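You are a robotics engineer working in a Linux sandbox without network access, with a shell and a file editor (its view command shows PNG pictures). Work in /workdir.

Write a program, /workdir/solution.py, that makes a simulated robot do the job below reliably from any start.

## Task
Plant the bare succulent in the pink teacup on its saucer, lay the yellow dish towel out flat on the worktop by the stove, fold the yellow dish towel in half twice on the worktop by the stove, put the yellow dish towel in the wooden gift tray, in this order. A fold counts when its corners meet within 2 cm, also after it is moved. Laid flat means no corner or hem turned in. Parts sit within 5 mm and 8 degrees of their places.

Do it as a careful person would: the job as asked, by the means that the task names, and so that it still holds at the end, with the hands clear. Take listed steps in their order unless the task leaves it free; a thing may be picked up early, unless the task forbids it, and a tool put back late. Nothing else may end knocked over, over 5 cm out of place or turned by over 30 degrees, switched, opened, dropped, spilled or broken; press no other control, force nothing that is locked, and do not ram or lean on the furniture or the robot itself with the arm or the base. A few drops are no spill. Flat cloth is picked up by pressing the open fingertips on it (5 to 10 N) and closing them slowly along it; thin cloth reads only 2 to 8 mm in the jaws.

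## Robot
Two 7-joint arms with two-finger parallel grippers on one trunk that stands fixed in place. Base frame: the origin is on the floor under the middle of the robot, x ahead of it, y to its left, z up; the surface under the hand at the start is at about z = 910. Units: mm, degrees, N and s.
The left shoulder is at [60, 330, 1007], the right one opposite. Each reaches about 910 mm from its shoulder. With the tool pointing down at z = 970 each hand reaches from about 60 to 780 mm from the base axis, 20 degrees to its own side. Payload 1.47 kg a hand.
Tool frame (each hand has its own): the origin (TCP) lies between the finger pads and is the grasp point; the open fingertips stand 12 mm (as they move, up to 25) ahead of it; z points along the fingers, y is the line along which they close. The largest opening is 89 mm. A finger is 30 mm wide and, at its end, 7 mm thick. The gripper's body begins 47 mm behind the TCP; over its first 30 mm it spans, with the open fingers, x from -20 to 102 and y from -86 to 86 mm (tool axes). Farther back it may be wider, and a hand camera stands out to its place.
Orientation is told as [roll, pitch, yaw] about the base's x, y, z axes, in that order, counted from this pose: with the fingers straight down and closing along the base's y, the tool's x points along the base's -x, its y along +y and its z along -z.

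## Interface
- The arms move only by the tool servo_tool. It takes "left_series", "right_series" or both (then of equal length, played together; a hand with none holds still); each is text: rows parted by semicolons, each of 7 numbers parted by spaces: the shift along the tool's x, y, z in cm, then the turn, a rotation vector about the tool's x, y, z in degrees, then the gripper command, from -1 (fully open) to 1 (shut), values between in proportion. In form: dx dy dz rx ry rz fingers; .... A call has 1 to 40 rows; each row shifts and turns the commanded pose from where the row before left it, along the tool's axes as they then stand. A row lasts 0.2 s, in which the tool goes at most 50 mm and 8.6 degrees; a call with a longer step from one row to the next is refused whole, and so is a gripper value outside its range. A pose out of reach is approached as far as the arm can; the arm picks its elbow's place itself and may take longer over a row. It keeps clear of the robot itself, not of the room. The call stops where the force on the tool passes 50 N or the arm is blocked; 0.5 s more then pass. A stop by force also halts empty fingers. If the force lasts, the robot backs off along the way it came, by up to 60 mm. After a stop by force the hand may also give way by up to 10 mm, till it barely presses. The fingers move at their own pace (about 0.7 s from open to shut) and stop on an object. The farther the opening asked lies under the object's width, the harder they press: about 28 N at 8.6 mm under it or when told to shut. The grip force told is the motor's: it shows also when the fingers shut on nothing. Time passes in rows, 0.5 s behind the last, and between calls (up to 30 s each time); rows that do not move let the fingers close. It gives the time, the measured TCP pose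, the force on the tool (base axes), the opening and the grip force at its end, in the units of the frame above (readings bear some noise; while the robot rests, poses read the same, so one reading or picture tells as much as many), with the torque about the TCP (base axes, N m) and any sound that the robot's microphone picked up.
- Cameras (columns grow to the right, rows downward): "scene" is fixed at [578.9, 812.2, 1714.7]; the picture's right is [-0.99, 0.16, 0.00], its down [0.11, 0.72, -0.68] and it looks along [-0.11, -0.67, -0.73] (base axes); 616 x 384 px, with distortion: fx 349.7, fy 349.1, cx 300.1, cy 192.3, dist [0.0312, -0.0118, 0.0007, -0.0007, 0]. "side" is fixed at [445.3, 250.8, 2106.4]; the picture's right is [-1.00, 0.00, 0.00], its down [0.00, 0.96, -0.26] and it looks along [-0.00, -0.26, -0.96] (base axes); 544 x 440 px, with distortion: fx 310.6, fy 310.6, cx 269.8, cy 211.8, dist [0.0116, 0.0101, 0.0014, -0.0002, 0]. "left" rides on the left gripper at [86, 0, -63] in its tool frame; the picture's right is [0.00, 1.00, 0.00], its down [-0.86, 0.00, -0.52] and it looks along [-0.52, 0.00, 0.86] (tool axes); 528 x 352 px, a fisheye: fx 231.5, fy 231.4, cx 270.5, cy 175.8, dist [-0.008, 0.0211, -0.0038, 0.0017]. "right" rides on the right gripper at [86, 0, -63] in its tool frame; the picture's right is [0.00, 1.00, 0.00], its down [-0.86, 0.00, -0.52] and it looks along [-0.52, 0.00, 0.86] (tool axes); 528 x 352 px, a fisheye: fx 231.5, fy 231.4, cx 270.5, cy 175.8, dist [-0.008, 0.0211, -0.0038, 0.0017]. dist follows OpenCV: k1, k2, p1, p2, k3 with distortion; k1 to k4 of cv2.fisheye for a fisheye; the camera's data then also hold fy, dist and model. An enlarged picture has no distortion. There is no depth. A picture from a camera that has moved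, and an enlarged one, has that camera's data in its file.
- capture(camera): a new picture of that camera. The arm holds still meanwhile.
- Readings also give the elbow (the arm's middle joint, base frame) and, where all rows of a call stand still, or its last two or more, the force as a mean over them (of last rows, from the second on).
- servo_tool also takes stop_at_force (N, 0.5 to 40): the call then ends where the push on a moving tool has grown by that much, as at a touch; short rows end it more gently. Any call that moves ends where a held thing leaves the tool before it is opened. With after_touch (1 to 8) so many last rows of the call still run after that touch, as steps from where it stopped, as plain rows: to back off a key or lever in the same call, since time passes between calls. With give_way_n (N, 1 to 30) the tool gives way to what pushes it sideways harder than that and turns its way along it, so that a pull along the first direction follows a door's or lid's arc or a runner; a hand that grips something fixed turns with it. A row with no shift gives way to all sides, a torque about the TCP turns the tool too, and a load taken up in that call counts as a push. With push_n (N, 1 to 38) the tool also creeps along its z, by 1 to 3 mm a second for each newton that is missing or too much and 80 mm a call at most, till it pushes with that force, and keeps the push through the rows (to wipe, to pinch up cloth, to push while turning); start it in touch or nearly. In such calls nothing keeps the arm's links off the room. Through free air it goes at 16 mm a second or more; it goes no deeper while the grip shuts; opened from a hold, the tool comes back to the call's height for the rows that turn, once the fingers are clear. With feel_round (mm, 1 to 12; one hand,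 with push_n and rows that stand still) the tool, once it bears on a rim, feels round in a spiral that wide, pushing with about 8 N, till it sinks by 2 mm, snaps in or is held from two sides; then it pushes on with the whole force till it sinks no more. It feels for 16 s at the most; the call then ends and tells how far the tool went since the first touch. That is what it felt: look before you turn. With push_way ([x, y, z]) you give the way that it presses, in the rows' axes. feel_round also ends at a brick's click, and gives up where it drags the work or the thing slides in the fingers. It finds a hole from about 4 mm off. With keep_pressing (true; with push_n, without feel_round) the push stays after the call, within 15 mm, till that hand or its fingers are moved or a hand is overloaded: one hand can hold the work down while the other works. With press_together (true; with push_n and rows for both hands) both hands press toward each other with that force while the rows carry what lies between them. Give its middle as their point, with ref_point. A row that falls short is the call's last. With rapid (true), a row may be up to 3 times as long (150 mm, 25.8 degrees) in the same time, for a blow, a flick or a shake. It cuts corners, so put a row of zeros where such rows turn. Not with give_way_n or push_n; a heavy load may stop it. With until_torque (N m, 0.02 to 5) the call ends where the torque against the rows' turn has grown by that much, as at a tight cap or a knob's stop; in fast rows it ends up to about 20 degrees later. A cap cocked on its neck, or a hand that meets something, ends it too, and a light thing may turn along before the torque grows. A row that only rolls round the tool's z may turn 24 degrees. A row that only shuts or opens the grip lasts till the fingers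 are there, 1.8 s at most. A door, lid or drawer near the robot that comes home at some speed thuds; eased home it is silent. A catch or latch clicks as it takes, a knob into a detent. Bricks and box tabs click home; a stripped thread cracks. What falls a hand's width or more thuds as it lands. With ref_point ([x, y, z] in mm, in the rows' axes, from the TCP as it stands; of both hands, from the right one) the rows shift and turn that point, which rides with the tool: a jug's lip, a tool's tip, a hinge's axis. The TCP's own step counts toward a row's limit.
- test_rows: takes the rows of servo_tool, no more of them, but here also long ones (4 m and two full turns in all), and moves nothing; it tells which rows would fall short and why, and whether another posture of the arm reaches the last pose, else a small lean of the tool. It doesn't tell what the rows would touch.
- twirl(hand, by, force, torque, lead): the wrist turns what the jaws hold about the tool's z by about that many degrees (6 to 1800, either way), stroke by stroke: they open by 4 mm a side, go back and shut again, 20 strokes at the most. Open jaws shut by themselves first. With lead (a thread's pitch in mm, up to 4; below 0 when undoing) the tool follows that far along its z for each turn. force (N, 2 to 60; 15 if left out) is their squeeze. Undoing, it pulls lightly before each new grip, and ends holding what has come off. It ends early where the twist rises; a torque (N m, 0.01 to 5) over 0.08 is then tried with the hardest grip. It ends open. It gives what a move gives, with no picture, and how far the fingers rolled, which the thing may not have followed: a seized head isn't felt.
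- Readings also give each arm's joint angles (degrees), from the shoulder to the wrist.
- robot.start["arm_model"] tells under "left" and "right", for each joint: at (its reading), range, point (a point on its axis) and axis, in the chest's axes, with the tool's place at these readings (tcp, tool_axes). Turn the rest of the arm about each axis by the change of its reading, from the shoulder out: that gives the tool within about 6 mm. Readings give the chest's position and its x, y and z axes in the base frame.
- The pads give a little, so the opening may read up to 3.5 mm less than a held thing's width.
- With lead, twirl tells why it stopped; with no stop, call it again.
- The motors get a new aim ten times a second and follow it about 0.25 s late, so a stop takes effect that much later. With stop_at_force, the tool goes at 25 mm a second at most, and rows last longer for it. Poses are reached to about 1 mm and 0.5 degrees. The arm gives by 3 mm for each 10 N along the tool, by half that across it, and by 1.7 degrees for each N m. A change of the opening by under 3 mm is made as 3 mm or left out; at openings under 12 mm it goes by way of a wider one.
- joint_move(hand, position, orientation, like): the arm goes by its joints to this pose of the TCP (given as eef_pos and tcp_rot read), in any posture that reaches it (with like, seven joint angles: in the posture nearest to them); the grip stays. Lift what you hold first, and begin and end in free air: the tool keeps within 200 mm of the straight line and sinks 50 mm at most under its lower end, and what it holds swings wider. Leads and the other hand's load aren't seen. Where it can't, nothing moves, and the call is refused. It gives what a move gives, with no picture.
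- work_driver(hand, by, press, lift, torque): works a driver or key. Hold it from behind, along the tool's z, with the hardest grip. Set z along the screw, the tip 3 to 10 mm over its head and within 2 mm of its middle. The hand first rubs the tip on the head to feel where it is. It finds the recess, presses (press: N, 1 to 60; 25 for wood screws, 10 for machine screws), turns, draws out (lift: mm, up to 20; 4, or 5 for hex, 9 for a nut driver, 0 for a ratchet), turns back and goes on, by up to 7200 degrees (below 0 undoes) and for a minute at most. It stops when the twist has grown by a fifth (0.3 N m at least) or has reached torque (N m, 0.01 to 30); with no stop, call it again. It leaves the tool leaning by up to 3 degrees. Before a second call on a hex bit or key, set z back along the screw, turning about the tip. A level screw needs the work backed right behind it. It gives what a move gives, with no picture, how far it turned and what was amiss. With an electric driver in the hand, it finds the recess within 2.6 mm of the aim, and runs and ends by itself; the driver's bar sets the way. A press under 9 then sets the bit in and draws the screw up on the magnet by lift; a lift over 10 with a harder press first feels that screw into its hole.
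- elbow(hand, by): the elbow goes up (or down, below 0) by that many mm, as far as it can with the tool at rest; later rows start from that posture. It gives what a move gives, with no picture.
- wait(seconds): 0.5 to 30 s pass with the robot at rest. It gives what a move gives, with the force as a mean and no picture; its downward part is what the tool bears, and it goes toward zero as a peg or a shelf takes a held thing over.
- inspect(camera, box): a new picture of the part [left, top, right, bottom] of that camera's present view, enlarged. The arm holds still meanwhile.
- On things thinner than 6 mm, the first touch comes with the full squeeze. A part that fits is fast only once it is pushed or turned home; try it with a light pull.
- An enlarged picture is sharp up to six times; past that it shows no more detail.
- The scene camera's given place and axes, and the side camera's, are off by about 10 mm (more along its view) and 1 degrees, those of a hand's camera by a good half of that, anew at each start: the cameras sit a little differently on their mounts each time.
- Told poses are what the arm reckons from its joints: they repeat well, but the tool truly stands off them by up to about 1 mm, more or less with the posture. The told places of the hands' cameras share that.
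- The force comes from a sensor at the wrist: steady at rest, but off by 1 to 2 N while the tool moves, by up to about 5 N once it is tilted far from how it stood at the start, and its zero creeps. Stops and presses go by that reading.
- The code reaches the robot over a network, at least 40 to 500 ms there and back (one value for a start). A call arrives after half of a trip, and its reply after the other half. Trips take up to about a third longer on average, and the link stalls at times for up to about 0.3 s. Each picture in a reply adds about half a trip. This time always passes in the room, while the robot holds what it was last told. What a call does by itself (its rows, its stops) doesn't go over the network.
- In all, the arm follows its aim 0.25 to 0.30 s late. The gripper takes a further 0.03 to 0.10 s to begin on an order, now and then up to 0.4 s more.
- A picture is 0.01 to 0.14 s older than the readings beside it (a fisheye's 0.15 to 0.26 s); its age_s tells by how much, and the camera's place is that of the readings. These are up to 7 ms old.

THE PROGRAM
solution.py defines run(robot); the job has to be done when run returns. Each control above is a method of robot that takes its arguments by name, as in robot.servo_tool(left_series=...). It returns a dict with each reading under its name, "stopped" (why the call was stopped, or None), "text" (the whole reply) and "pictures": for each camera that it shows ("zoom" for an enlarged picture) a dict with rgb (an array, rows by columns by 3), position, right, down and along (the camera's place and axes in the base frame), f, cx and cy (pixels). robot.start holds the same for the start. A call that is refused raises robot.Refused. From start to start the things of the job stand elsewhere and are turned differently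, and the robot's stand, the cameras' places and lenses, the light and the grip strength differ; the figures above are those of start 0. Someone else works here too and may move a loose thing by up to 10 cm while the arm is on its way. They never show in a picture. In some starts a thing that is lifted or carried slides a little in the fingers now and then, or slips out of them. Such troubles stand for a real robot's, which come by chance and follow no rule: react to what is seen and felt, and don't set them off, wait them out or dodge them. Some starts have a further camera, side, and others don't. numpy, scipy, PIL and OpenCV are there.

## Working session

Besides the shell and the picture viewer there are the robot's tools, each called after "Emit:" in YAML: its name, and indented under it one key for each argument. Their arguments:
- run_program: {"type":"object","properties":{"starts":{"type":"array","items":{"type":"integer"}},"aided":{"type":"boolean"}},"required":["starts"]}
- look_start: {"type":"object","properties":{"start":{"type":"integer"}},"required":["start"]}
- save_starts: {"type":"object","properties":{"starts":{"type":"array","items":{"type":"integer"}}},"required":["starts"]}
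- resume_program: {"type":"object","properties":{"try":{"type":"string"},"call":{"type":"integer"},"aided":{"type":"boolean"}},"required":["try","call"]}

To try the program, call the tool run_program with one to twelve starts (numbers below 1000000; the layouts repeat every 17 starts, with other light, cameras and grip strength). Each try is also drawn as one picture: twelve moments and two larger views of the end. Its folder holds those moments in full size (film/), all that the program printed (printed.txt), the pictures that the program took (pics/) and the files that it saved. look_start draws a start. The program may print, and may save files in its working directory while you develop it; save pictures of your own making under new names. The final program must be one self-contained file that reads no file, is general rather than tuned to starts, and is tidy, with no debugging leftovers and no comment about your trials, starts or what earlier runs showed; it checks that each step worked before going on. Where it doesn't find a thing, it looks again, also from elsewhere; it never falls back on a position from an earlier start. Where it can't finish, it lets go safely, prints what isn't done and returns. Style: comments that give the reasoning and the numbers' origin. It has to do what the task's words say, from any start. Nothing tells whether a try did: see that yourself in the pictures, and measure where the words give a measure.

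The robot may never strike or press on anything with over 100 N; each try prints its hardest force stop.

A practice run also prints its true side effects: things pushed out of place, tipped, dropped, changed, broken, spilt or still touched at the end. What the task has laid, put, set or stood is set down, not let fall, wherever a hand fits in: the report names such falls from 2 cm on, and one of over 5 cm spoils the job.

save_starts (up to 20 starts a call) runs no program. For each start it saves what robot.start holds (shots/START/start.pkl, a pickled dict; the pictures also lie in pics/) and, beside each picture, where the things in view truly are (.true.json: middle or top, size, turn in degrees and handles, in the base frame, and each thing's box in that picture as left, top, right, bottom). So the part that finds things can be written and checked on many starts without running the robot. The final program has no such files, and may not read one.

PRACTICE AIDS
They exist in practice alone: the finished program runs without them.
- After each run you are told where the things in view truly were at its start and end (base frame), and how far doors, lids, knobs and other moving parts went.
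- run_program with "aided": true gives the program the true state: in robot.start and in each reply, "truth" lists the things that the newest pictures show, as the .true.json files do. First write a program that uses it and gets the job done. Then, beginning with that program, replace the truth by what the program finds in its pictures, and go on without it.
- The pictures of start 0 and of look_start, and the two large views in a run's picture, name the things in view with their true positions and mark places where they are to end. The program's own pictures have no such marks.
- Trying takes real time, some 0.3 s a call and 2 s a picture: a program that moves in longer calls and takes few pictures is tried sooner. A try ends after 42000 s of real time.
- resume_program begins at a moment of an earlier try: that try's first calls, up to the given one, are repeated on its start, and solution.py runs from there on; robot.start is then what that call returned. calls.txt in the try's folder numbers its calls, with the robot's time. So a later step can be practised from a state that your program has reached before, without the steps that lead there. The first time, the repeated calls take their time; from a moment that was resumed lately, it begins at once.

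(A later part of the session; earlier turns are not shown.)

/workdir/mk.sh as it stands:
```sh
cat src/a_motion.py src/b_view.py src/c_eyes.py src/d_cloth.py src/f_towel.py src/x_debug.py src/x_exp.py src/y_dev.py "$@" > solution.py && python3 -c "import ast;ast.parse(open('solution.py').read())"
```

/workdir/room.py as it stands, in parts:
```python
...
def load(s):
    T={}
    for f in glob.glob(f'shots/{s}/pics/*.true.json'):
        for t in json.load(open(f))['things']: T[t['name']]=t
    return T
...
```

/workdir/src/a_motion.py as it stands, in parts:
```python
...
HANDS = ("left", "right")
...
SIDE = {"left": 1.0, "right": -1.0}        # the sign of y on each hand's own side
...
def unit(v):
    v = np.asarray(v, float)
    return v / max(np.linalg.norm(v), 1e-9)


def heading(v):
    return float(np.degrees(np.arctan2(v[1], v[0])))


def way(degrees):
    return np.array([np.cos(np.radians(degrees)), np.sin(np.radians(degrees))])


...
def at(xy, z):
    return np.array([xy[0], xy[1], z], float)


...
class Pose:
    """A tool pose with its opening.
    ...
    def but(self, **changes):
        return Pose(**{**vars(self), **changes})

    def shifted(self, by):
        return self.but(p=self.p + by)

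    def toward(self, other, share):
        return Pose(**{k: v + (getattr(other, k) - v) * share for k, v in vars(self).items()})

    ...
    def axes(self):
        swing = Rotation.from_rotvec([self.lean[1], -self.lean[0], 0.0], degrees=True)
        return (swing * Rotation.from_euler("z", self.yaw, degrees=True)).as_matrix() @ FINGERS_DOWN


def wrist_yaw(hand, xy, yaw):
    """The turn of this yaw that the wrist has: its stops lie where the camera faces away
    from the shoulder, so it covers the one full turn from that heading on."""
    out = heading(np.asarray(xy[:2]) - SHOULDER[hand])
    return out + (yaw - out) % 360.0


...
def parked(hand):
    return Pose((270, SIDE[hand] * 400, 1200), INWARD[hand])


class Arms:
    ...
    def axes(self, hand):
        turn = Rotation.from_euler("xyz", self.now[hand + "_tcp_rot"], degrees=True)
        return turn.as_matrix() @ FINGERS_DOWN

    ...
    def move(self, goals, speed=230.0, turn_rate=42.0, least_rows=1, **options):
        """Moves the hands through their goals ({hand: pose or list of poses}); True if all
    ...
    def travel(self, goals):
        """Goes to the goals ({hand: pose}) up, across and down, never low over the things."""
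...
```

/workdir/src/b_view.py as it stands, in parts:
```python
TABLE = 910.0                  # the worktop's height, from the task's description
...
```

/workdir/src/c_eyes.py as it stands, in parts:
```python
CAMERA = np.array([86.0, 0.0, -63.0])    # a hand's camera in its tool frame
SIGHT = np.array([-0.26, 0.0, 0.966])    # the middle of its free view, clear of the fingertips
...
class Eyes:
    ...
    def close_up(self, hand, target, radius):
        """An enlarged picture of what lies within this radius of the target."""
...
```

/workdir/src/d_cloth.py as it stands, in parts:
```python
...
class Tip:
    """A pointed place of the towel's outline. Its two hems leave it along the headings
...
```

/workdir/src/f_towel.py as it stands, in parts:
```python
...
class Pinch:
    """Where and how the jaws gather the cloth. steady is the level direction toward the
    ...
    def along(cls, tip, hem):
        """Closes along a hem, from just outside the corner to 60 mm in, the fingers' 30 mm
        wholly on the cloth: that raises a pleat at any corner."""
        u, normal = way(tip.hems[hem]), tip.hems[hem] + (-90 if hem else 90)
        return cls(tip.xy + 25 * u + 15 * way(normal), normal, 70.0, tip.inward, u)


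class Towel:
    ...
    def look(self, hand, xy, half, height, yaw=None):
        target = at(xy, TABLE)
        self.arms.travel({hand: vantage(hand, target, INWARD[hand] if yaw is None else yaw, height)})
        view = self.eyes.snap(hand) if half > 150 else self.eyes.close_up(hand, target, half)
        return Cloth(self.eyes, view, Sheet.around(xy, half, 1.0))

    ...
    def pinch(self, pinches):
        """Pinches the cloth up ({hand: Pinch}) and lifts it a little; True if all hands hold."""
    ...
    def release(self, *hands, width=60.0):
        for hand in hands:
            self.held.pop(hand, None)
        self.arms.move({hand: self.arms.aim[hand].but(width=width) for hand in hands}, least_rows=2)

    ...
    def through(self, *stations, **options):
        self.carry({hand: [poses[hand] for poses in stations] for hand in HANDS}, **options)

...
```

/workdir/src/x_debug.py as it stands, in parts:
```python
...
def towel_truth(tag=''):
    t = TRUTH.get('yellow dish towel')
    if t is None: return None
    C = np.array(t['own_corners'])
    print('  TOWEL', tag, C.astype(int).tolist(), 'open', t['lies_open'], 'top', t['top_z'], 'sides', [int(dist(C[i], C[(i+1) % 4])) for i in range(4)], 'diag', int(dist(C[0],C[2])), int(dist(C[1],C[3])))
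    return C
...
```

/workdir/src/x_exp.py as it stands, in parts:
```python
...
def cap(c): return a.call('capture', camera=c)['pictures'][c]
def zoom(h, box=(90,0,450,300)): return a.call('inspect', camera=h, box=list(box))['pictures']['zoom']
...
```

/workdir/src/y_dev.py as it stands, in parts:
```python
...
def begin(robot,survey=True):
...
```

```bash
cd /workdir && cat src/x_debug.py src/x_exp.py src/y_dev.py src/e14.py src/e7.py lib.py t5.py mc.py room.py
```

```text
import time, pickle
np.set_printoptions(precision=1, suppress=True, linewidth=200)
TRUTH = {}
_call = Arms.call
NCALL=[0]; VERB=[True]
def _dbg_call(self, name, **a):
    t = time.time()
    r = _call(self, name, **a)
    NCALL[0]+=1
    for th in r.get('truth', []) or []: TRUTH[th['name']] = th
    if name == "servo_tool" and VERB[0]:
        hs = [h for h in HANDS if h + '_series' in a]
        s = ''
        for h in hs:
            m = self.measured(h, 0)
            s += f" {h[0]}:{m.p} y{m.yaw:.0f} l{m.lean.round()} F{self.force(h)} w{self.opening(h)} g{r[h+'_grip_force']:.0f} j7 {r[h+'_joint angles'][6]:.0f} el{r[h+'_elbow'][2]:.0f}"
        extra = [l for l in r['text'].split('\n') if not (l.split(':')[0] in r)]
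        print(f"#{NCALL[0]} t{r['clock']} rt{time.time()-t:.0f}", s, (r['stopped'] or '')[:90], ' | '.join(extra)[:200] if not r['stopped'] else '')
    return r
Arms.call = _dbg_call
def truth_init(robot):
    for th in robot.start.get('truth', []) or []: TRUTH[th['name']] = th
def towel_truth(tag=''):
    t = TRUTH.get('yellow dish towel')
    if t is None: return None
    C = np.array(t['own_corners'])
    print('  TOWEL', tag, C.astype(int).tolist(), 'open', t['lies_open'], 'top', t['top_z'], 'sides', [int(dist(C[i], C[(i+1) % 4])) for i in range(4)], 'diag', int(dist(C[0],C[2])), int(dist(C[1],C[3])))
    return C
_move = Arms.move
def _dbg_move(self, goals, *args, **kw):
    ok = _move(self, goals, *args, **kw)
    if not ok and not self.now['stopped']:
        g = {h: [v[-1] if isinstance(v, list) else v] for h, v in goals.items()}
        tr = self.plan(g, 230, 42, 1)
        try:
            r = self.robot.test_rows(**{h + '_series': self.series(p[:41]) for h, p in tr.items()})
            NCALL[0] += 1
            print('  SHORT of', {h: (v[0].p, v[0].yaw) for h, v in g.items()}, r['text'][:400], 'elbows', self.now['left_elbow'], self.now['right_elbow'])
        except Exception as e: print('  SHORT', e)
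        if STRICT[0]: raise SystemError('short')
    if not ok and STRICT[0] and 'left the tool' in (self.now['stopped'] or ''): raise SystemError('slip')
    return ok
STRICT = [False]
Arms.move = _dbg_move
def setup(robot):
    global a; STRICT[0]=True
    truth_init(robot)
    a = Arms(robot)
    return a
def cap(c): return a.call('capture', camera=c)['pictures'][c]
def zoom(h, box=(90,0,450,300)): return a.call('inspect', camera=h, box=list(box))['pictures']['zoom']
def pinch(h, xy, yaw, w=40, lean=(0,0), push=6, rows=6):
    P = Pose(at(xy,960), yaw, lean, w)
    a.move({h: [P.but(p=at(xy,1050)),P]})
    a.move({h: P.but(p=at(xy,915))}, stop_at_force=3, speed=50)
    a.move({h: a.aim[h].but(width=0)}, least_rows=rows, push_n=push)
def edge_pair(mid, ang, half, z, lean=0, yl=270, yr=90, w=0):
    u = way(ang); v = way(ang+90)
    return {'left': Pose(at(np.array(mid)+v*half, z), yl+ang, lean*u, w), 'right': Pose(at(np.array(mid)-v*half, z), yr+ang, lean*u, w)}
def chain(*pairs): return {h: [p[h] for p in pairs] for h in HANDS}
def topview(h='left', c=(450,30)):
    a.move({h: Pose([c[0]-60, c[1]+(90 if h=='left' else -90), 1290], 270 if h=='left' else 90, [15,0])})
    return zoom(h)

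import os
from PIL import Image
KEEP=[]
_eyes_snap, _eyes_close = Eyes.snap, Eyes.close_up
SAVED=[0]
def save_cloth(c, view, tag, marks=()):
    rgb,_=view.lay_out(c.sheet, c.level); im=np.ascontiguousarray(np.clip(rgb*1.1,0,255).astype(np.uint8))
    im[~c.seen]//=3
    f=lambda p: tuple(int(round(v)) for v in ((np.array(p[:2])-c.sheet.low)/c.sheet.step)[::-1])
    for p in c.ring[::3]: cv2.circle(im,f(p),0,(255,0,0),-1)
    for t in c.tips():
        for h in t.hems: cv2.line(im,f(t.xy),f(t.xy+25*way(h)),(0,0,255),1)
    if 'yellow dish towel' in TRUTH:
        for i,p in enumerate(TRUTH['yellow dish towel']['own_corners']):
            if c.sheet.upright: p=[p[0],p[2]]
            cv2.circle(im,f(p),4,(0,255,255),1); cv2.putText(im,str(i),f(np.array(p[:2])+[0,8]),0,.5,(0,255,255))
    for m in marks: cv2.circle(im,f(m),3,(255,0,255),-1)
    if c.sheet.upright: im=np.rot90(im)
    SAVED[0]+=1
    Image.fromarray(im).save(f'c{int(A[0].now["clock"]):04d}_{SAVED[0]:02d}_{tag}.png')
    KEEP.append((tag,view.hand,view.picture,c.sheet.low,c.sheet.shape,c.sheet.step,dict(TRUTH),c.sheet.upright,c.level))
    pickle.dump((KEEP,E[0].mount,E[0].cast),open('views.pkl','wb'))
A=[None]; E=[None]
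_cloth_init=Cloth.__init__
def _dbg_cloth(self,eyes,view,sheet,level=TABLE+2):
    _cloth_init(self,eyes,view,sheet,level)
    import sys
    f=sys._getframe(1); name=f.f_code.co_name
    if name=='look': name=f.f_back.f_code.co_name
    save_cloth(self,view,name.replace('take_','')+('U' if sheet.upright else ''))
Cloth.__init__=_dbg_cloth
_pinch=Towel.pinch
def _dbg_pinch(self,pinches,*r,**k):
    t=a.now['clock']; ok=_pinch(self,pinches,*r,**k)
    print(f'  PINCH t{t:.0f}+{a.now["clock"]-t:.0f} #{NCALL[0]}',*[f"{h[0]} {np.round(p.xy)} y{a.aim[h].yaw:.0f} w{p.width:.0f}>{a.opening(h)} g{a.now[h+'_grip_force']:.0f}" for h,p in pinches.items()],ok)
    return ok
Towel.pinch=_dbg_pinch
def begin(robot,survey=True):
    global eyes,tw
    setup(robot); VERB[0]=False; STRICT[0]=False; A[0]=a; eyes=E[0]=Eyes(a)
    if survey: eyes.survey()
    else:
        import builtins
        eyes.mount,eyes.cast=CAL
    if 'tray' not in TRUTH: cap('scene')
    tr=TRUTH['tray']; u=way(tr['yaw']); ymin=tr['top'][1]-abs(u[1])*125-abs(u[0])*160
    tw=Towel(a,eyes,min(ymin-200,100)); print('cy',round(tw.middle))
def run(robot):
    begin(robot)
    try:
        k,span=tw.take_diagonal(TRUTH['yellow dish towel']['centre'][:2])
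        print('diagonal #',NCALL[0])
        tw.take_short_edge(k,span)
        print('short #',NCALL[0],tw.held)
        tw.spread()
        print('spread #',NCALL[0])
        tw.look('left',(460,tw.middle),300,420); towel_truth()
    except Again as e: print('AGAIN',e)
def run(robot):
    setup(robot)
    h='right'
    T=lambda n: np.array(TRUTH[n]['centre'])
    def st():
        cap('side'); print('   ',[(n[-6:],TRUTH[n]['centre'],TRUTH[n]['yaw'],TRUTH[n]['tilt']) for n in ('small pink saucer','pink teacup','bare succulent')])
    a.move({'left': a.aim['left'].but(p=[300,300,1250])})
    s=T('bare succulent')
    print(vars(a.aim[h]))
    c=T('small pink saucer')
    a.move({h: [Pose(at(c,1060),270,width=0), Pose(at(c,955),270,width=0)]})
    a.move({h: Pose(at(c,925),270,width=0)}, stop_at_force=3, speed=30)
    a.move({h: a.aim[h].shifted([20,-110,0])}, push_n=4, speed=80); st()
    a.move({h: a.aim[h].shifted([0,0,120])})
    c=T('pink teacup'); yaw=wrist_yaw(h,c,TRUTH['pink teacup']['yaw'])
    yaw=wrist_yaw(h,c,TRUTH['pink teacup']['yaw']+35); P=in_reach(h,Pose(at(c,1050),yaw,width=80))
    a.move({h:[P,P.but(p=at(c,948))]}); zoom(h)
    a.move({h:a.aim[h].but(width=45)},least_rows=5)
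    a.move({h:a.aim[h].shifted([0,0,70])}); st()
    c=T('small pink saucer')
    a.move({h:[a.aim[h].but(p=at(c,1020)),a.aim[h].but(p=at(c,965))]})
    a.move({h:a.aim[h].but(p=at(c,945))},stop_at_force=3, speed=20)
    a.move({h:a.aim[h].but(width=80)},least_rows=3)
    a.move({h:a.aim[h].shifted([0,0,100])}); st()
    P=Pose(at(s,1050),270,width=70)
    a.move({h:[P,P.but(p=at(s,978))]}); zoom(h)
    for w in (55,52,49,46,43,40):
        a.move({h:a.aim[h].but(width=w)},least_rows=2)
        if a.now[h+'_grip_force']>5: break
    zoom(h)
    a.move({h:a.aim[h].shifted([0,0,90])}); st()
    c=T('pink teacup'); c=T('small pink saucer')
    a.move({h:[a.aim[h].but(p=at(c,1068)),a.aim[h].but(p=at(c,1020))]}); zoom(h)
    a.move({h:a.aim[h].but(p=at(c,975))},stop_at_force=2, speed=20); st()
    a.move({h:a.aim[h].but(width=70)},least_rows=3)
    a.move({h:a.aim[h].shifted([0,0,100])}); st()
    a.move({h: Pose(c+[0,110,110],270,[0,-40])}); zoom(h,(180,80,360,280))
    # tray
    h='left'; t=np.array(TRUTH['tray']['top'])
    a.move({h:[Pose(at(t,1100),0,width=0),Pose(at(t,960),0,width=0)]})
    a.move({h: Pose(at(t,925),0,width=0)}, stop_at_force=3, speed=30)
    a.move({h: a.aim[h].shifted([0,70,0])}, push_n=10, speed=60)
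    a.move({h: a.aim[h].shifted([0,0,120])}); cap('side')
import glob,pickle,time
import numpy as np
from PIL import Image
DEBUG=True
for _f in sorted(glob.glob('/workdir/src/[a-h]_*.py')): exec(compile(open(_f).read(),_f,'exec'))
np.set_printoptions(precision=2, suppress=True, linewidth=200)
def load_views(d):
    K,mount,cast=pickle.load(open(d+'/views.pkl','rb'))
    e=Eyes(None); e.mount,e.cast=mount,cast
    out=[]
    for tag,h,pic,low,shape,step,T,*r in K:
        out.append((tag,View(h,pic,mount[h]),Sheet(low,low+(np.array(shape)-1)*step,step,*r[:1]),T,*r[1:]))
    return e,out
def tile(ims,cols,w,name='v/m.png'):
    ims=[cv2.resize(np.ascontiguousarray(i),(w,w),interpolation=cv2.INTER_AREA if i.shape[0]>w else cv2.INTER_LINEAR) for i in ims]
    ims=[i if i.ndim==3 else np.dstack([i]*3) for i in ims]
    ims+= [ims[0]*0]*(-len(ims)%cols)
    Image.fromarray(np.vstack([np.hstack(ims[i:i+cols]) for i in range(0,len(ims),cols)])).save(name)
def draw(c,view,tag='',T=None,marks=()):
    rgb,_=view.lay_out(c.sheet, c.level); im=np.ascontiguousarray(rgb.copy()); im[~c.seen]//=3
    f=lambda p: tuple(int(round(v)) for v in ((np.array(p[:2])-c.sheet.low)/c.sheet.step)[::-1])
    k=max(1,im.shape[0]//300)
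    if len(c.ring): cv2.polylines(im,[np.array([f(p) for p in c.ring])],True,(255,0,0),k)
    for t in c.tips():
        for h in t.hems: cv2.line(im,f(t.xy),f(t.xy+25*way(h)),(0,0,255),k+1)
    if T and 'yellow dish towel' in T:
        for p in T['yellow dish towel']['own_corners']: cv2.circle(im,f(p),3*k,(0,255,255),k)
    for m in marks: cv2.circle(im,f(m),3*k,(255,0,255),-1)
    cv2.putText(im,tag,(3,14*k),0,.45*k,(0,255,0),k)
    return im
from lib import *
import sys
ims=[]
for d in sys.argv[3:]:
    e,V=load_views('runs/'+d)
    for tag,v,sh,T,*r in V:
        if not any(tag.startswith(p) for p in sys.argv[1].split(',')): continue
        c=Cloth(e,v,sh,*r); ims.append(draw(c,v,d[-2:]+tag,T))
w=int(sys.argv[2]); tile(ims,min(len(ims),1800//w),w)
import sys,glob
from PIL import Image,ImageDraw
# one row per run of the c*.png pictures
w=int(sys.argv[1]); pat=sys.argv[2]; rows=[]
for d in sys.argv[3:]:
    fs=sorted(f for p in pat.split(',') for f in glob.glob(d+'/c*'+p+'*.png'))
    rows.append([(Image.open(f).convert('RGB'),d.split('start')[-1]+' '+f.split('/')[-1][1:-4]) for f in fs])
n=max(map(len,rows)); cols=min(n,max(1,1800//w)); per=[(len(r)+cols-1)//cols for r in rows]
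M=Image.new('RGB',(w*cols,w*sum(per))); y=0
for r,k in zip(rows,per):
    for i,(im,t) in enumerate(r):
        s=w/max(im.size); im=im.resize((int(im.width*s),int(im.height*s)),Image.LANCZOS); ImageDraw.Draw(im).text((2,2),t,fill=(0,255,0)); M.paste(im,(i%cols*w,(y+i//cols)*w))
    y+=k
M.save('v/m.png')
import json,glob,numpy as np
def load(s):
    T={}
    for f in glob.glob(f'shots/{s}/pics/*.true.json'):
        for t in json.load(open(f))['things']: T[t['name']]=t
    return T
def rect(c,yaw,a,b,n=30):
    u=np.array([np.cos(np.radians(yaw)),np.sin(np.radians(yaw))]);v=np.array([-u[1],u[0]])
    t=np.linspace(-1,1,n)[:,None]
    return np.vstack([c+u*a*t+v*b,c+u*a*t-v*b,c+v*b*t+u*a,c+v*b*t-u*a])
if __name__=='__main__':
  for s in range(17):
    T=load(s); tr=T['tray']; P=rect(np.array(tr['top'][:2]),tr['yaw'],125,160)
    sc=np.array(T['small pink saucer']['centre'][:2])
    out=[]
    for angs in ([0],range(-30,31,5),range(60,121,5)):
        best=(-999,)
        for ang in angs:
            u=np.array([np.cos(np.radians(ang)),np.sin(np.radians(ang))]);v=np.array([-u[1],u[0]])
            for x in range(360,620,10):
                ext=abs(u[0])*240+abs(v[0])*160
                if x-ext<210 or x+ext>790: continue
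                for y in range(-200,300,5):
                    c=np.array([x,y])
                    def sd(Q):
                        d=np.abs(np.c_[(Q-c)@u,(Q-c)@v])-[240,160]
                        return (np.linalg.norm(np.maximum(d,0),axis=1)+np.minimum(d.max(1),0)).min()
                    m=min(sd(P),sd(sc[None])-57)
                    if m>best[0]+.1: best=(round(m),x,y,ang)
        out.append(best)
    print(s,out,'saucer',sc,'tray',tr['top'][:2],tr['yaw'])
```

View /workdir/start0/pics/000_scene.png

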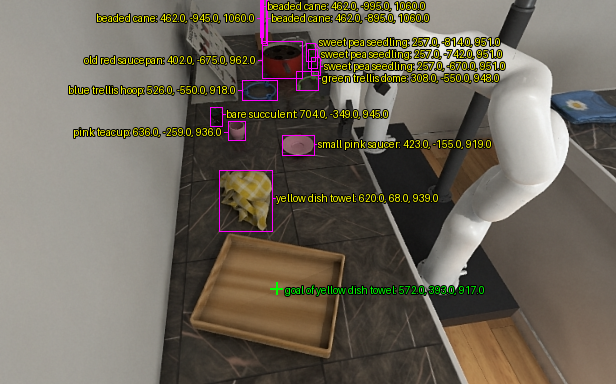

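```bash
cd /workdir && ls runs/021_start3 runs/021_start3/film | head -80; cat runs/021_start3/printed.txt; python3 - <<'E'
from room import *
T=load(3)
for k,v in T.items(): print(k,{a:b for a,b in v.items() if a not in('name',)})
E
```

```text
runs/021_start3:
c0027_01_heap.png
c0031_02_tip.png
c0054_03_tip.png
c0081_04_trailU.png
c0090_05_trail.png
c0092_06_tip.png
c0121_07_trailU.png
c0127_08_trail.png
c0129_09_tip.png
c0154_10_short_edge.png
c0157_11_tip.png
c0191_12_run.png
calls.txt
film
film.png
pics
printed.txt
solution.py
views.pkl

runs/021_start3/film:
00_0s.png
01_13s.png
02_39s.png
03_55s.png
04_70s.png
05_87s.png
06_103s.png
07_121s.png
08_134s.png
09_155s.png
10_174s.png
11_191s.png
cy 50
  PINCH t31+14 #22 l [480.  41.] y41 w46>0.8 g26 False
  PINCH t55+16 #31 l [509.  44.] y-11 w80>15.5 g27 True
  PINCH t92+13 #44 r [292.  65.] y236 w46>2.4 g28 True
  length 356 span 421 angle 56
  PINCH t130+8 #60 l [320.  58.] y245 w70>12.7 g26 True
  length 501 span 510 angle 76
diagonal # 62
  PINCH t157+11 #73 r [429. 161.] y229 w70>14.4 g26 True
short # 73 {'left': 51.72702975040215, 'right': -42.021810251320346}
  span 208
  TOWEL hang [[422, 159, 1408], [422, -63, 1421], [400, -106, 995], [400, 186, 1000]] open 0.13 top 1435.0 sides [222, 428, 292, 409] diag 491 489
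spread # 80
  TOWEL  [[694, 182, 911], [694, -104, 913], [248, -118, 915], [245, 197, 912]] open 0.98 top 929.0 sides [286, 446, 315, 449] diag 537 540
small pink saucer {'centre': [609.0, -307.0, 919.0], 'size': [113.0, 113.0, 18.0], 'yaw': -119.0, 'tilt': 0, 'foot_top_z': [910.0, 928.0], 'box': [91, 188, 127, 225]}
pink teacup {'centre': [682.0, -174.0, 936.0], 'size': [72.0, 54.0, 52.0], 'yaw': 177.0, 'tilt': 0, 'foot_top_z': [910.0, 962.0], 'box': [143, 223, 169, 253]}
bare succulent {'centre': [657.0, -434.0, 945.0], 'size': [48.0, 48.0, 70.0], 'yaw': 106.0, 'tilt': 0, 'foot_top_z': [910.0, 980.0], 'box': [69, 208, 91, 234]}
yellow dish towel {'centre': [588.0, -21.0, 935.0], 'corners': [[707.0, -87.0, 911.0], [554.0, 75.0, 923.0], [465.0, 30.0, 925.0], [693.0, -127.0, 911.0]], 'top_z': 983.0, 'own_corners': [[465.0, 30.0, 925.0], [568.0, 74.0, 912.0], [693.0, -127.0, 911.0], [529.0, 4.0, 932.0]], 'lies_open': 0.2, 'box': [166, 153, 253, 250]}
worktop by the stove {'top': [510.0, 0.0, 910.0], 'size': [1322.0, 624.0], 'yaw': -90.0}
tray {'top': [496.0, 391.0, 917.0], 'size': [236.0, 306.0], 'yaw': -96.0}
green trellis dome {'centre': [308.0, -550.0, 948.0], 'size': [129.0, 114.0, 76.0], 'yaw': -90.0, 'tilt': 0, 'foot_top_z': [910.0, 986.0], 'box': [5, 76, 37, 132]}
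blue trellis hoop {'centre': [526.0, -550.0, 918.0], 'size': [137.0, 144.0, 16.0], 'yaw': -90.0, 'tilt': 0, 'foot_top_z': [910.0, 926.0], 'box': [28, 153, 60, 199]}
wooden gift tray {'centre': [496.0, 391.0, 930.0], 'size': [250.0, 320.0, 40.0], 'yaw': -96.0, 'tilt': 0, 'foot_top_z': [910.0, 950.0], 'box': [327, 78, 473, 239]}
```

View /workdir/runs/021_start3/c0191_12_run.png

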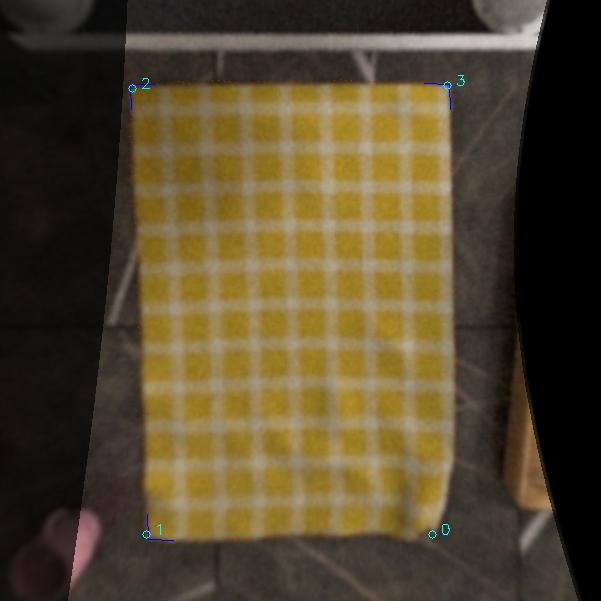

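```bash
cd /workdir && tail -25 runs/021_start3/calls.txt | cut -c1-200; python3 - <<'E'
from lib import *
K,mount,cast=pickle.load(open('runs/021_start3/views.pkl','rb'))
print({h:np.round(v,3).tolist() for h,v in mount.items()},{h:np.round(v,3).tolist() for h,v in cast.items()})
E
```

```text
58 134.5 s servo_tool
59 137.2 s servo_tool
60 138.1 s servo_tool
61 140.4 s servo_tool
62 144.8 s servo_tool
63 147.4 s servo_tool
64 148.8 s servo_tool
65 154.8 s servo_tool
66 154.9 s capture
67 157.4 s servo_tool
68 157.5 s capture
69 157.6 s inspect
70 162.8 s servo_tool
71 164.7 s servo_tool
72 167.4 s servo_tool
73 168.2 s servo_tool
74 169.4 s servo_tool
75 172.5 s servo_tool
76 174.1 s servo_tool
77 174.2 s capture
78 182.6 s servo_tool
79 184.0 s servo_tool
80 188.8 s servo_tool
81 191.4 s servo_tool
82 191.4 s capture
{'left': [-2.09, -4.084, -5.76, -0.039, 0.127, -0.545], 'right': [0.214, 1.408, 1.404, -0.565, -0.712, 0.562]} {'left': [0.113, 0.0, -0.131], 'right': [0.134, 0.0, -0.158]}
```

```bash
cd /workdir && cat > src/cal3.py <<'E'
CAL=({'left': np.array([-2.09, -4.084, -5.76, -0.039, 0.127, -0.545]), 'right': np.array([0.214, 1.408, 1.404, -0.565, -0.712, 0.562])},{'left': np.array([0.113, 0.0, -0.131]), 'right': np.array([0.134, 0.0, -0.158])})
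def side_look(h, xy, frm, d=170, z=70):
    # a low view of a place from the heading frm
    eye=at(np.array(xy)+d*way(frm),TABLE+z+90)
    P=Pose(eye,frm+180)
    for _ in range(12): P.lean+=np.degrees(unit(at(xy,TABLE)-eye)-P.axes@SIGHT)[:2]
    P.p=eye-P.axes@CAMERA; P.yaw=wrist_yaw(h,P.p,P.yaw)
    a.travel({h:P}); return eyes.close_up(h,at(xy,TABLE+10),110)
E
cat > src/e15.py <<'E'
def run(robot):
    begin(robot,False); VERB[0]=True
    c=tw.look('left',(460,tw.middle),300,420); C=towel_truth()
    tips={'left':Tip(C[0][:2],(180,270)),'right':Tip(C[1][:2],(90,180))}
    near={'left':C[3][:2],'right':C[2][:2]}
    P={'left':Pinch.along(tips['left'],1),'right':Pinch.along(tips['right'],0)}
    print(tw.pinch(P)); cap('scene'); towel_truth('lift'); zoom('left'); zoom('right')
    S={h:a.aim[h] for h in HANDS}
    E={h:S[h].but(p=at((near[h][0]+15,near[h][1]-SIDE[h]*57),TABLE+32),lean=(0,0)) for h in HANDS}
    def st(s,z): return {h:S[h].toward(E[h],s).but(p=at(S[h].toward(E[h],s).p,TABLE+25+z)) for h in HANDS}
    tw.through(st(.15,100),st(.5,185),speed=150); cap('scene'); towel_truth('top')
    tw.through(st(.85,100),st(1,25),st(1,8),speed=150); cap('scene'); towel_truth('down'); zoom('left'); zoom('right')
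    tw.release(*HANDS,width=70); towel_truth('rel')
    a.travel({h:parked(h) for h in HANDS})
    tw.look('left',(380,tw.middle),250,350); towel_truth()
E
sh mk.sh src/cal3.py src/e15.py
```

```text
(no output)
```

Emit:
resume_program:
  try: "021_start3"
  call: 80
  aided: true

```text
start 3: the program ran to its end; ended at 222 s after 21 calls; force stops 0; side effects: none; picture: runs/022_start3/film.png
truly, at the start (base frame, mm): small pink saucer middle [609.0, -307.0, 919.0], turned -119.0 degrees; pink teacup middle [682.0, -174.0, 936.0], turned 177.0 degrees; bare succulent middle [657.0, -434.0, 945.0], turned 106.0 degrees; yellow dish towel middle [588.0, -21.0, 935.0], its own corners [[465.0, 30.0, 925.0], [568.0, 74.0, 912.0], [693.0, -127.0, 911.0], [529.0, 4.0, 932.0]], 20% lying open; worktop by the stove top [510.0, 0.0, 910.0], turned -90.0 degrees; tray top [496.0, 391.0, 917.0], turned -96.0 degrees; green trellis dome middle [308.0, -550.0, 948.0], turned -90.0 degrees; blue trellis hoop middle [526.0, -550.0, 918.0], turned -90.0 degrees; wooden gift tray middle [496.0, 391.0, 930.0], turned -96.0 degrees
truly, at the end (base frame, mm): small pink saucer middle [609.0, -307.0, 919.0], turned -119.0 degrees; pink teacup middle [682.0, -174.0, 936.0], turned 177.0 degrees; bare succulent middle [657.0, -434.0, 945.0], turned 106.0 degrees; yellow dish towel middle [322.0, 41.0, 915.0], its own corners [[264.0, 158.0, 915.0], [283.0, -96.0, 918.0], [255.0, -118.0, 914.0], [253.0, 196.0, 912.0]], 44% lying open; worktop by the stove top [510.0, 0.0, 910.0], turned -90.0 degrees; tray top [496.0, 391.0, 917.0], turned -96.0 degrees; green trellis dome middle [308.0, -550.0, 948.0], turned -90.0 degrees; sweet pea seedling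 middle [257.0, -670.0, 951.0], turned -90.0 degrees; blue trellis hoop middle [526.0, -550.0, 918.0], turned -90.0 degrees; sweet pea seedling middle [257.0, -742.0, 951.0], turned -90.0 degrees; old red saucepan middle [402.0, -675.0, 962.0], turned -90.0 degrees
truly, parts that move: cooker oven dial turns from 0 (shut) to 260 (open) degrees: 0 at the start, 0 to 0 on the way, 0 at the end
 t198.6 rt10  l:[679.1 157.2 930.9] y180 l[-0. -0.] F[0.2 0.4 1. ] w69.6 g0 j7 32 el1186 stopped in row 7 (left hand): the force on the tool changed by as much as was asked; the c 
#5 t200.4 rt13  r:[677.4 -77.  929.9] y180 l[-0.  0.] F[ 0.  -0.4  0.7] w70.0 g0 j7 25 el1181 stopped in row 6 (right hand): the force on the tool changed by as much as was asked; the  
#6 t202.6 rt17  l:[679.1 122.7 936.6] y180 l[ 0. -0.] F[-0.5  1.1  3. ] w2.8 g18 j7 34 el1179 r:[676.5 -42.8 936.1] y180 l[0. 0.] F[ 0.4 -0.7  3.9] w15.3 g28 j7 28 el1164  
#7 t204.2 rt13  l:[679.4 122.1 968.7] y180 l[ 0. -0.] F[0.  0.2 0.2] w2.4 g28 j7 33 el1181 r:[676.  -42.3 968.9] y180 l[-0.  0.] F[-0.2 -0.1 -0.2] w15.3 g28 j7 27 el1155  
  PINCH t191+13 #7 l [679. 157.] y180 w70>2.4 g28 r [679. -79.] y180 w70>15.3 g28 True
True
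  TOWEL lift [[688, 122, 944], [694, -50, 945], [256, -119, 915], [255, 197, 912]] open 0.88 top 982.0 sides [172, 444, 316, 440] diag 495 504
#11 t207.8 rt31  l:[ 470.4  132.2 1121.2] y180 l[-0. -0.] F[ 0.2 -0.2 -0.3] w2.4 g28 j7 21 el1301 r:[ 470.6  -52.  1120.3] y180 l[-1.  0.] F[ 0.   0.  -0.5] w15.3 g28 j7 35 el1294  
  TOWEL top [[479, 132, 1097], [488, -59, 1097], [256, -119, 915], [255, 197, 911]] open 0.5 top 1135.0 sides [191, 300, 316, 298] diag 381 392
#13 t210.7 rt33  l:[259.8 135.9 945.9] y180 l[ 0. -1.] F[  0.5 -13.6   0.4] w2.8 g28 j7 8 el1198 r:[262.7 -56.2 945.1] y180 l[1. 1.] F[-0.9 13.5  0.5] w15.5 g28 j7 44 el1291  
  TOWEL down [[269, 135, 921], [281, -63, 922], [256, -118, 915], [253, 196, 912]] open 0.43 top 959.0 sides [198, 60, 314, 63] diag 253 260
#17 t214.1 rt29  l:[259.6 134.3 946.6] y180 l[ 1. -2.] F[-0.3  0.3  0. ] w69.6 g0 j7 8 el1197 r:[261.3 -54.7 944.1] y180 l[1. 1.] F[-0.1  0.  -0.2] w70.0 g0 j7 44 el1290  
  TOWEL rel [[264, 158, 915], [283, -96, 918], [255, -118, 914], [253, 196, 912]] open 0.44 top 953.0 sides [254, 35, 314, 39] diag 276 293
#18 t218.4 rt9  l:[ 272.2  394.9 1206.5] y270 l[-0.  3.] F[-0.4  0.1 -0.1] w88.8 g0 j7 54 el1252 r:[ 273.2 -400.7 1205.7] y90 l[-1. -1.] F[ 0.2  0.2 -0.3] w88.3 g0 j7 80 el1265  
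  SHORT of {'left': (array([ 270.,  400., 1200.]), 270.0), 'right': (array([ 270., -400., 1200.]), 90.0)} every row is in reach elbows [-33.0, 188.9, 1252.1] [-89.1, -323.0, 1265.1]
#20 t221.9 rt5  l:[ 380.5  -15.7 1177.4] y270 l[-0. 15.] F[-0.3  0.6  0. ] w88.8 g0 j7 107 el1214  
  TOWEL  [[264, 158, 915], [283, -96, 918], [255, -118, 914], [253, 196, 912]] open 0.44 top 953.0 sides [254, 35, 314, 39] diag 276 293
```

```bash
cd /workdir; ls runs | tail -3; ls runs/022_start3 runs/022_start3/pics; cat mont.py
```

```text
021_start4
021_start7
022_start3
runs/022_start3:
c0191_01_run.png
c0221_02_run.png
calls.txt
film
film.png
pics
printed.txt
solution.py
views.pkl

runs/022_start3/pics:
106_left.json
106_left.png
113_scene.json
113_scene.png
114_zoom.json
114_zoom.png
115_zoom.json
115_zoom.png
117_scene.json
117_scene.png
119_scene.json
119_scene.png
120_zoom.json
120_zoom.png
121_zoom.json
121_zoom.png
127_left.json
127_left.png
import sys
from PIL import Image,ImageDraw
out=sys.argv[1]; cols=int(sys.argv[2]); w=int(sys.argv[3]); fs=sys.argv[4:]
ims=[Image.open(f).convert('RGB') for f in fs]
ims=[im.resize((w,int(im.height*w/im.width)),Image.LANCZOS) for im in ims]
h=max(i.height for i in ims); rows=(len(ims)+cols-1)//cols
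M=Image.new('RGB',(w*cols,h*rows))
for i,(im,f) in enumerate(zip(ims,fs)):
    ImageDraw.Draw(im).text((3,3),'/'.join(f.split('/')[-3:]).replace('pics/','').replace('.png',''),fill=(255,0,0))
    M.paste(im,((i%cols)*w,(i//cols)*h))
M.save(out)
```

```bash
cd /workdir && r=runs/022_start3; python3 mont.py v/m.png 3 560 $r/pics/114_zoom.png $r/pics/115_zoom.png $r/pics/117_scene.png $r/pics/120_zoom.png $r/pics/121_zoom.png $r/c0221_02_run.png
```

```text
(no output)
```

View /workdir/v/m.png

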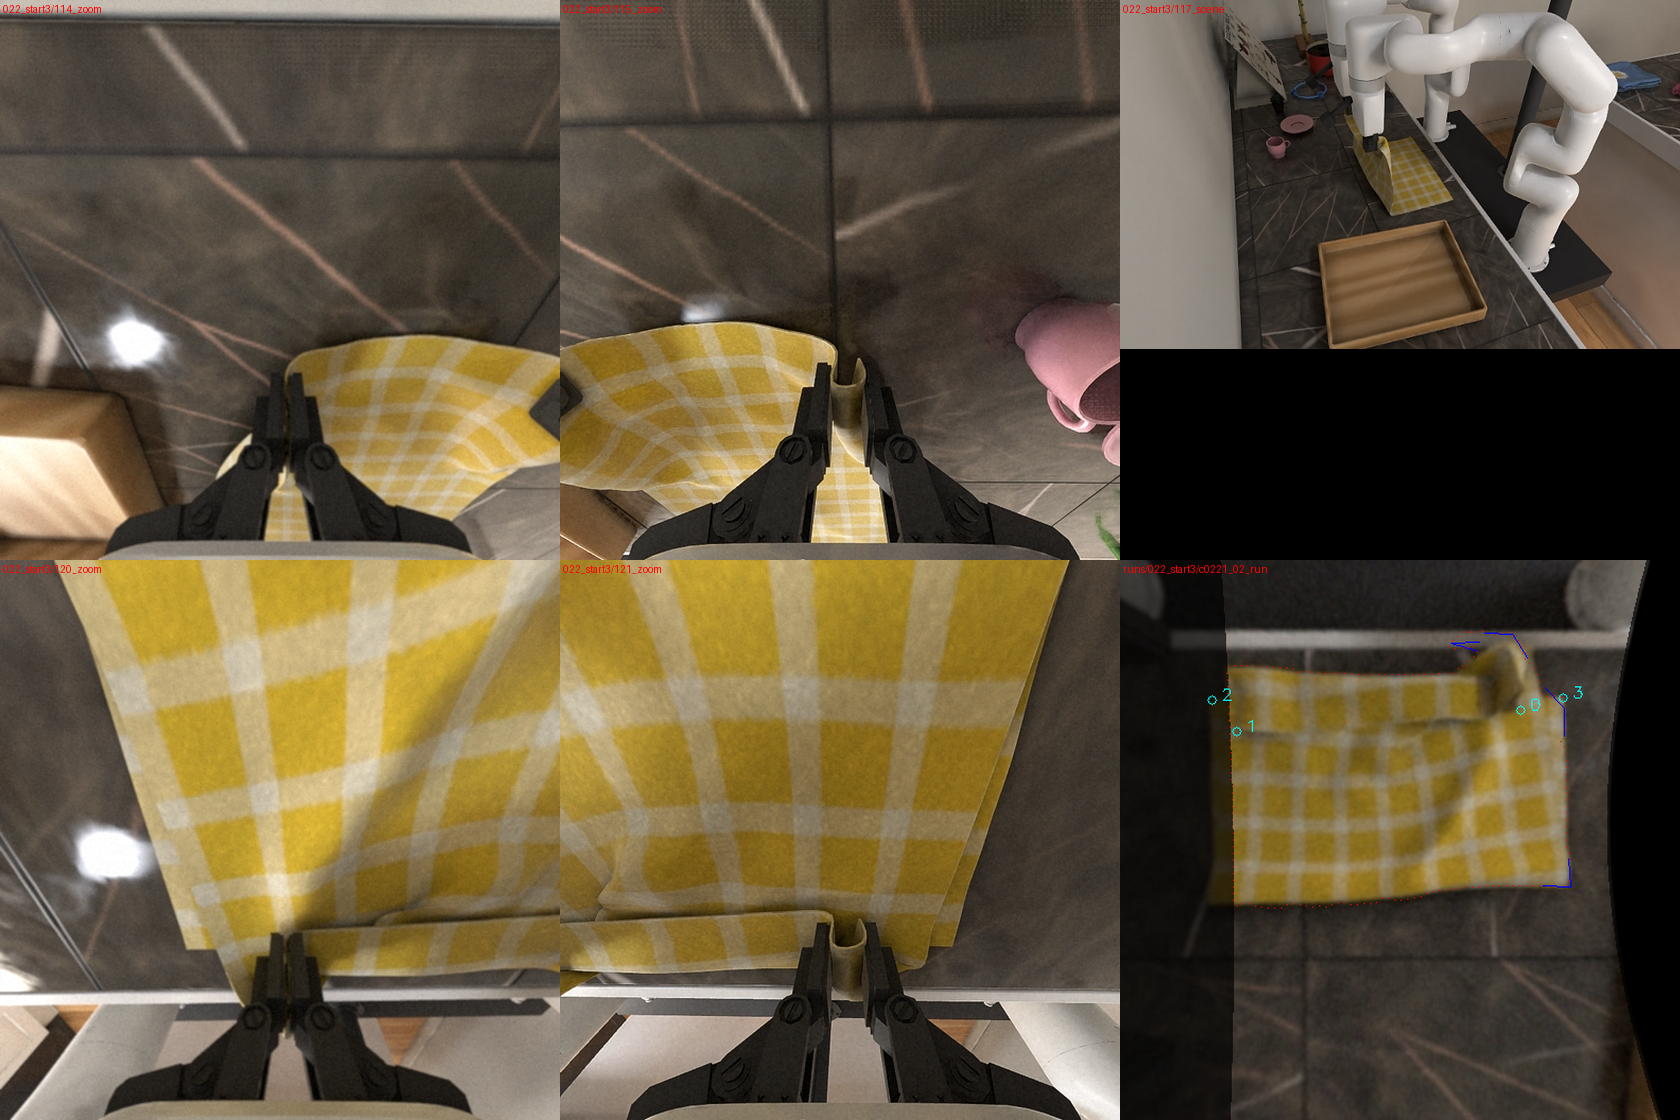

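```bash
cd /workdir && cat > src/e16.py <<'E'
def midfold(ends, drag, half, end_mid, W=70., inset=16, lean=45):
    # ends: {hand: xy on the hem}; drag: heading of the lay-down
    u=unit(ends['left']-ends['right'])
    P={h:Pinch(ends[h]-SIDE[h]*inset*u, heading(-SIDE[h]*u), W, heading(-SIDE[h]*u)) for h in HANDS}
    print(tw.pinch(P)); towel_truth('lift'); zoom('left'); zoom('right')
    S={h:a.aim[h] for h in HANDS}; mid=(S['left'].p+S['right'].p)[:2]/2; d=way(drag)
    def st(c,z,l=0): return {h:S[h].but(p=at(S[h].p[:2]-mid+c,TABLE+z),lean=-l*d) for h in HANDS}
    start=end_mid-d*(half+10)
    tw.through(st(mid,half*.6+25),st(mid,half+45),st(start-d*30,half+45),speed=150); cap('scene'); towel_truth('top')
    tw.through(st(start+d*40,half+5,lean*.3),st(end_mid-d*40,60,lean),st(end_mid,32,lean),speed=120); cap('scene'); towel_truth('down'); zoom('left'); zoom('right')
    tw.release(*HANDS,width=24)
    a.move({h:a.aim[h].shifted(at(d*45,30)) for h in HANDS},speed=100)
    a.move({h:a.aim[h].shifted(at(d*0,80)) for h in HANDS})
    a.travel({h:parked(h) for h in HANDS})
def run(robot):
    begin(robot,False); VERB[0]=True
    cap('scene'); C=towel_truth()[:,:2]
    midfold({'left':(C[0]+C[3])/2+[0,6],'right':(C[1]+C[2])/2},180,225,np.array([270.,50]))
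    tw.look('left',(380,tw.middle),250,350,180); towel_truth()
E
sh mk.sh src/cal3.py src/e16.py
```

```text
(no output)
```

Emit:
resume_program:
  try: "021_start3"
  call: 80
  aided: true

```text
start 3: the program ran to its end; ended at 224 s after 20 calls; force stops 0; side effects: none; picture: runs/023_start3/film.png
truly, at the start (base frame, mm): small pink saucer middle [609.0, -307.0, 919.0], turned -119.0 degrees; pink teacup middle [682.0, -174.0, 936.0], turned 177.0 degrees; bare succulent middle [657.0, -434.0, 945.0], turned 106.0 degrees; yellow dish towel middle [588.0, -21.0, 935.0], its own corners [[465.0, 30.0, 925.0], [568.0, 74.0, 912.0], [693.0, -127.0, 911.0], [529.0, 4.0, 932.0]], 20% lying open; worktop by the stove top [510.0, 0.0, 910.0], turned -90.0 degrees; tray top [496.0, 391.0, 917.0], turned -96.0 degrees; green trellis dome middle [308.0, -550.0, 948.0], turned -90.0 degrees; blue trellis hoop middle [526.0, -550.0, 918.0], turned -90.0 degrees; wooden gift tray middle [496.0, 391.0, 930.0], turned -96.0 degrees
truly, at the end (base frame, mm): small pink saucer middle [609.0, -307.0, 919.0], turned -119.0 degrees; pink teacup middle [682.0, -174.0, 936.0], turned 177.0 degrees; bare succulent middle [657.0, -434.0, 945.0], turned 106.0 degrees; yellow dish towel middle [371.0, 54.0, 916.0], its own corners [[488.0, 210.0, 911.0], [488.0, -96.0, 911.0], [458.0, -108.0, 911.0], [458.0, 206.0, 911.0]], 49% lying open; worktop by the stove top [510.0, 0.0, 910.0], turned -90.0 degrees; tray top [496.0, 391.0, 917.0], turned -96.0 degrees; green trellis dome middle [308.0, -550.0, 948.0], turned -90.0 degrees; sweet pea seedling middle [257.0, -670.0, 951.0], turned -90.0 degrees; blue trellis hoop middle [526.0,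 -550.0, 918.0], turned -90.0 degrees; sweet pea seedling middle [257.0, -742.0, 951.0], turned -90.0 degrees; old red saucepan middle [402.0, -675.0, 962.0], turned -90.0 degrees
9.4 930.9] y270 l[ 0. -0.] F[-0.3  0.   1. ] w70.4 g0 j7 109 el1303 stopped in row 6 (left hand): the force on the tool changed by as much as was asked; the c 
#4 t196.7 rt14  r:[469.8 -94.  930.6] y90 l[-0.  0.] F[-0.2  0.   1.1] w69.6 g0 j7 121 el1297 stopped in row 6 (right hand): the force on the tool changed by as much as was asked; the  
#5 t204.7 rt69  l:[470.4 178.5 939.1] y270 l[ 0. -1.] F[-1.7 -1.   7.1] w4.1 g10 j7 108 el1303 r:[468.6 -93.4 935.9] y91 l[-0.  0.] F[-0.4  1.5  3.3] w3.2 g7 j7 120 el1298  
#6 t205.4 rt8  l:[469.5 179.7 969.1] y270 l[ 0. -1.] F[-0.1 -0.1 -0.1] w3.2 g8 j7 108 el1304 r:[468.6 -95.  968.7] y90 l[-0.  0.] F[-0.1  0.1 -0.6] w3.2 g8 j7 120 el1300  
  PINCH t189+17 #6 l [470. 180.] y270 w70>3.2 g8 r [471. -95.] y90 w70>3.2 g8 True
True
  TOWEL lift [[656, 212, 913], [667, -97, 914], [289, -115, 915], [288, 199, 912]] open 0.83 top 968.0 sides [309, 378, 314, 368] diag 491 480
#9 t209.2 rt29  l:[ 536.   186.  1180.3] y270 l[-0.  0.] F[-0.2  0.1 -0.1] w3.2 g8 j7 110 el1287 r:[ 534.3  -85.7 1180.3] y90 l[-0. -0.] F[ 0.3  0.3 -0.2] w3.2 g8 j7 122 el1264  
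  TOWEL top [[548, 207, 949], [560, -93, 955], [533, -108, 964], [545, 205, 963]] open 0.09 top 1177.0 sides [300, 32, 313, 14] diag 315 298
#11 t213.8 rt37  l:[274.  185.2 945.5] y270 l[45. -0.] F[0.2 0.4 0.4] w2.8 g6 j7 175 el1121 r:[269.9 -88.6 941.6] y90 l[45.  0.] F[ 0.2  0.  -0.3] w2.8 g7 j7 150 el1171  
  TOWEL down [[488, 211, 911], [488, -96, 911], [458, -107, 911], [458, 207, 911]] open 0.48 top 944.0 sides [307, 31, 314, 30] diag 319 304
#15 t215.5 rt10  l:[274.  185.4 945.7] y270 l[45.  0.] F[0.2 0.6 0.3] w23.9 g0 j7 175 el1123 r:[270.1 -88.5 941.8] y90 l[45.  0.] F[ 0.2  0.  -0.2] w23.9 g0 j7 150 el1172  
#16 t216.8 rt6  l:[228.3 184.9 976. ] y270 l[45.  0.] F[-0.1  0.4  0.1] w23.9 g0 j7 176 el1100 r:[224.8 -88.7 971.5] y90 l[45.  0.] F[ 0.1  0.  -0.4] w23.9 g0 j7 151 el1136  
#17 t218.0 rt2  l:[ 228.7  185.1 1056. ] y270 l[45.  0.] F[-0.2  0.   0.5] w23.9 g0 j7 162 el1113 r:[ 225.5  -88.4 1051.6] y90 l[45.  0.] F[ 0.  -0.1 -0.3] w23.9 g0 j7 145 el1138  
#18 t221.2 rt5  l:[ 270.5  400.7 1199.7] y270 l[ 0. -0.] F[-0.2  0.3  0.2] w88.8 g0 j7 123 el1198 r:[ 270.5 -398.8 1199.9] y90 l[-0. -0.] F[-0.1  0.   0. ] w88.8 g0 j7 98 el1245  
#19 t224.4 rt4  l:[ 312.6   49.4 1176.8] y180 l[15.  0.] F[-0.1  0.4 -0.1] w88.8 g0 j7 73 el1281  
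  TOWEL  [[488, 210, 911], [488, -96, 911], [458, -108, 911], [458, 206, 911]] open 0.49 top 939.0 sides [306, 32, 314, 30] diag 319 303
```

```bash
cd /workdir; r=$(ls -d runs/* | tail -1); echo $r; python3 mont.py v/m.png 4 420 $r/pics/*zoom.png $(ls $r/pics/*scene.png | tail -2) $r/c*.png
```

```text
runs/023_start3
```

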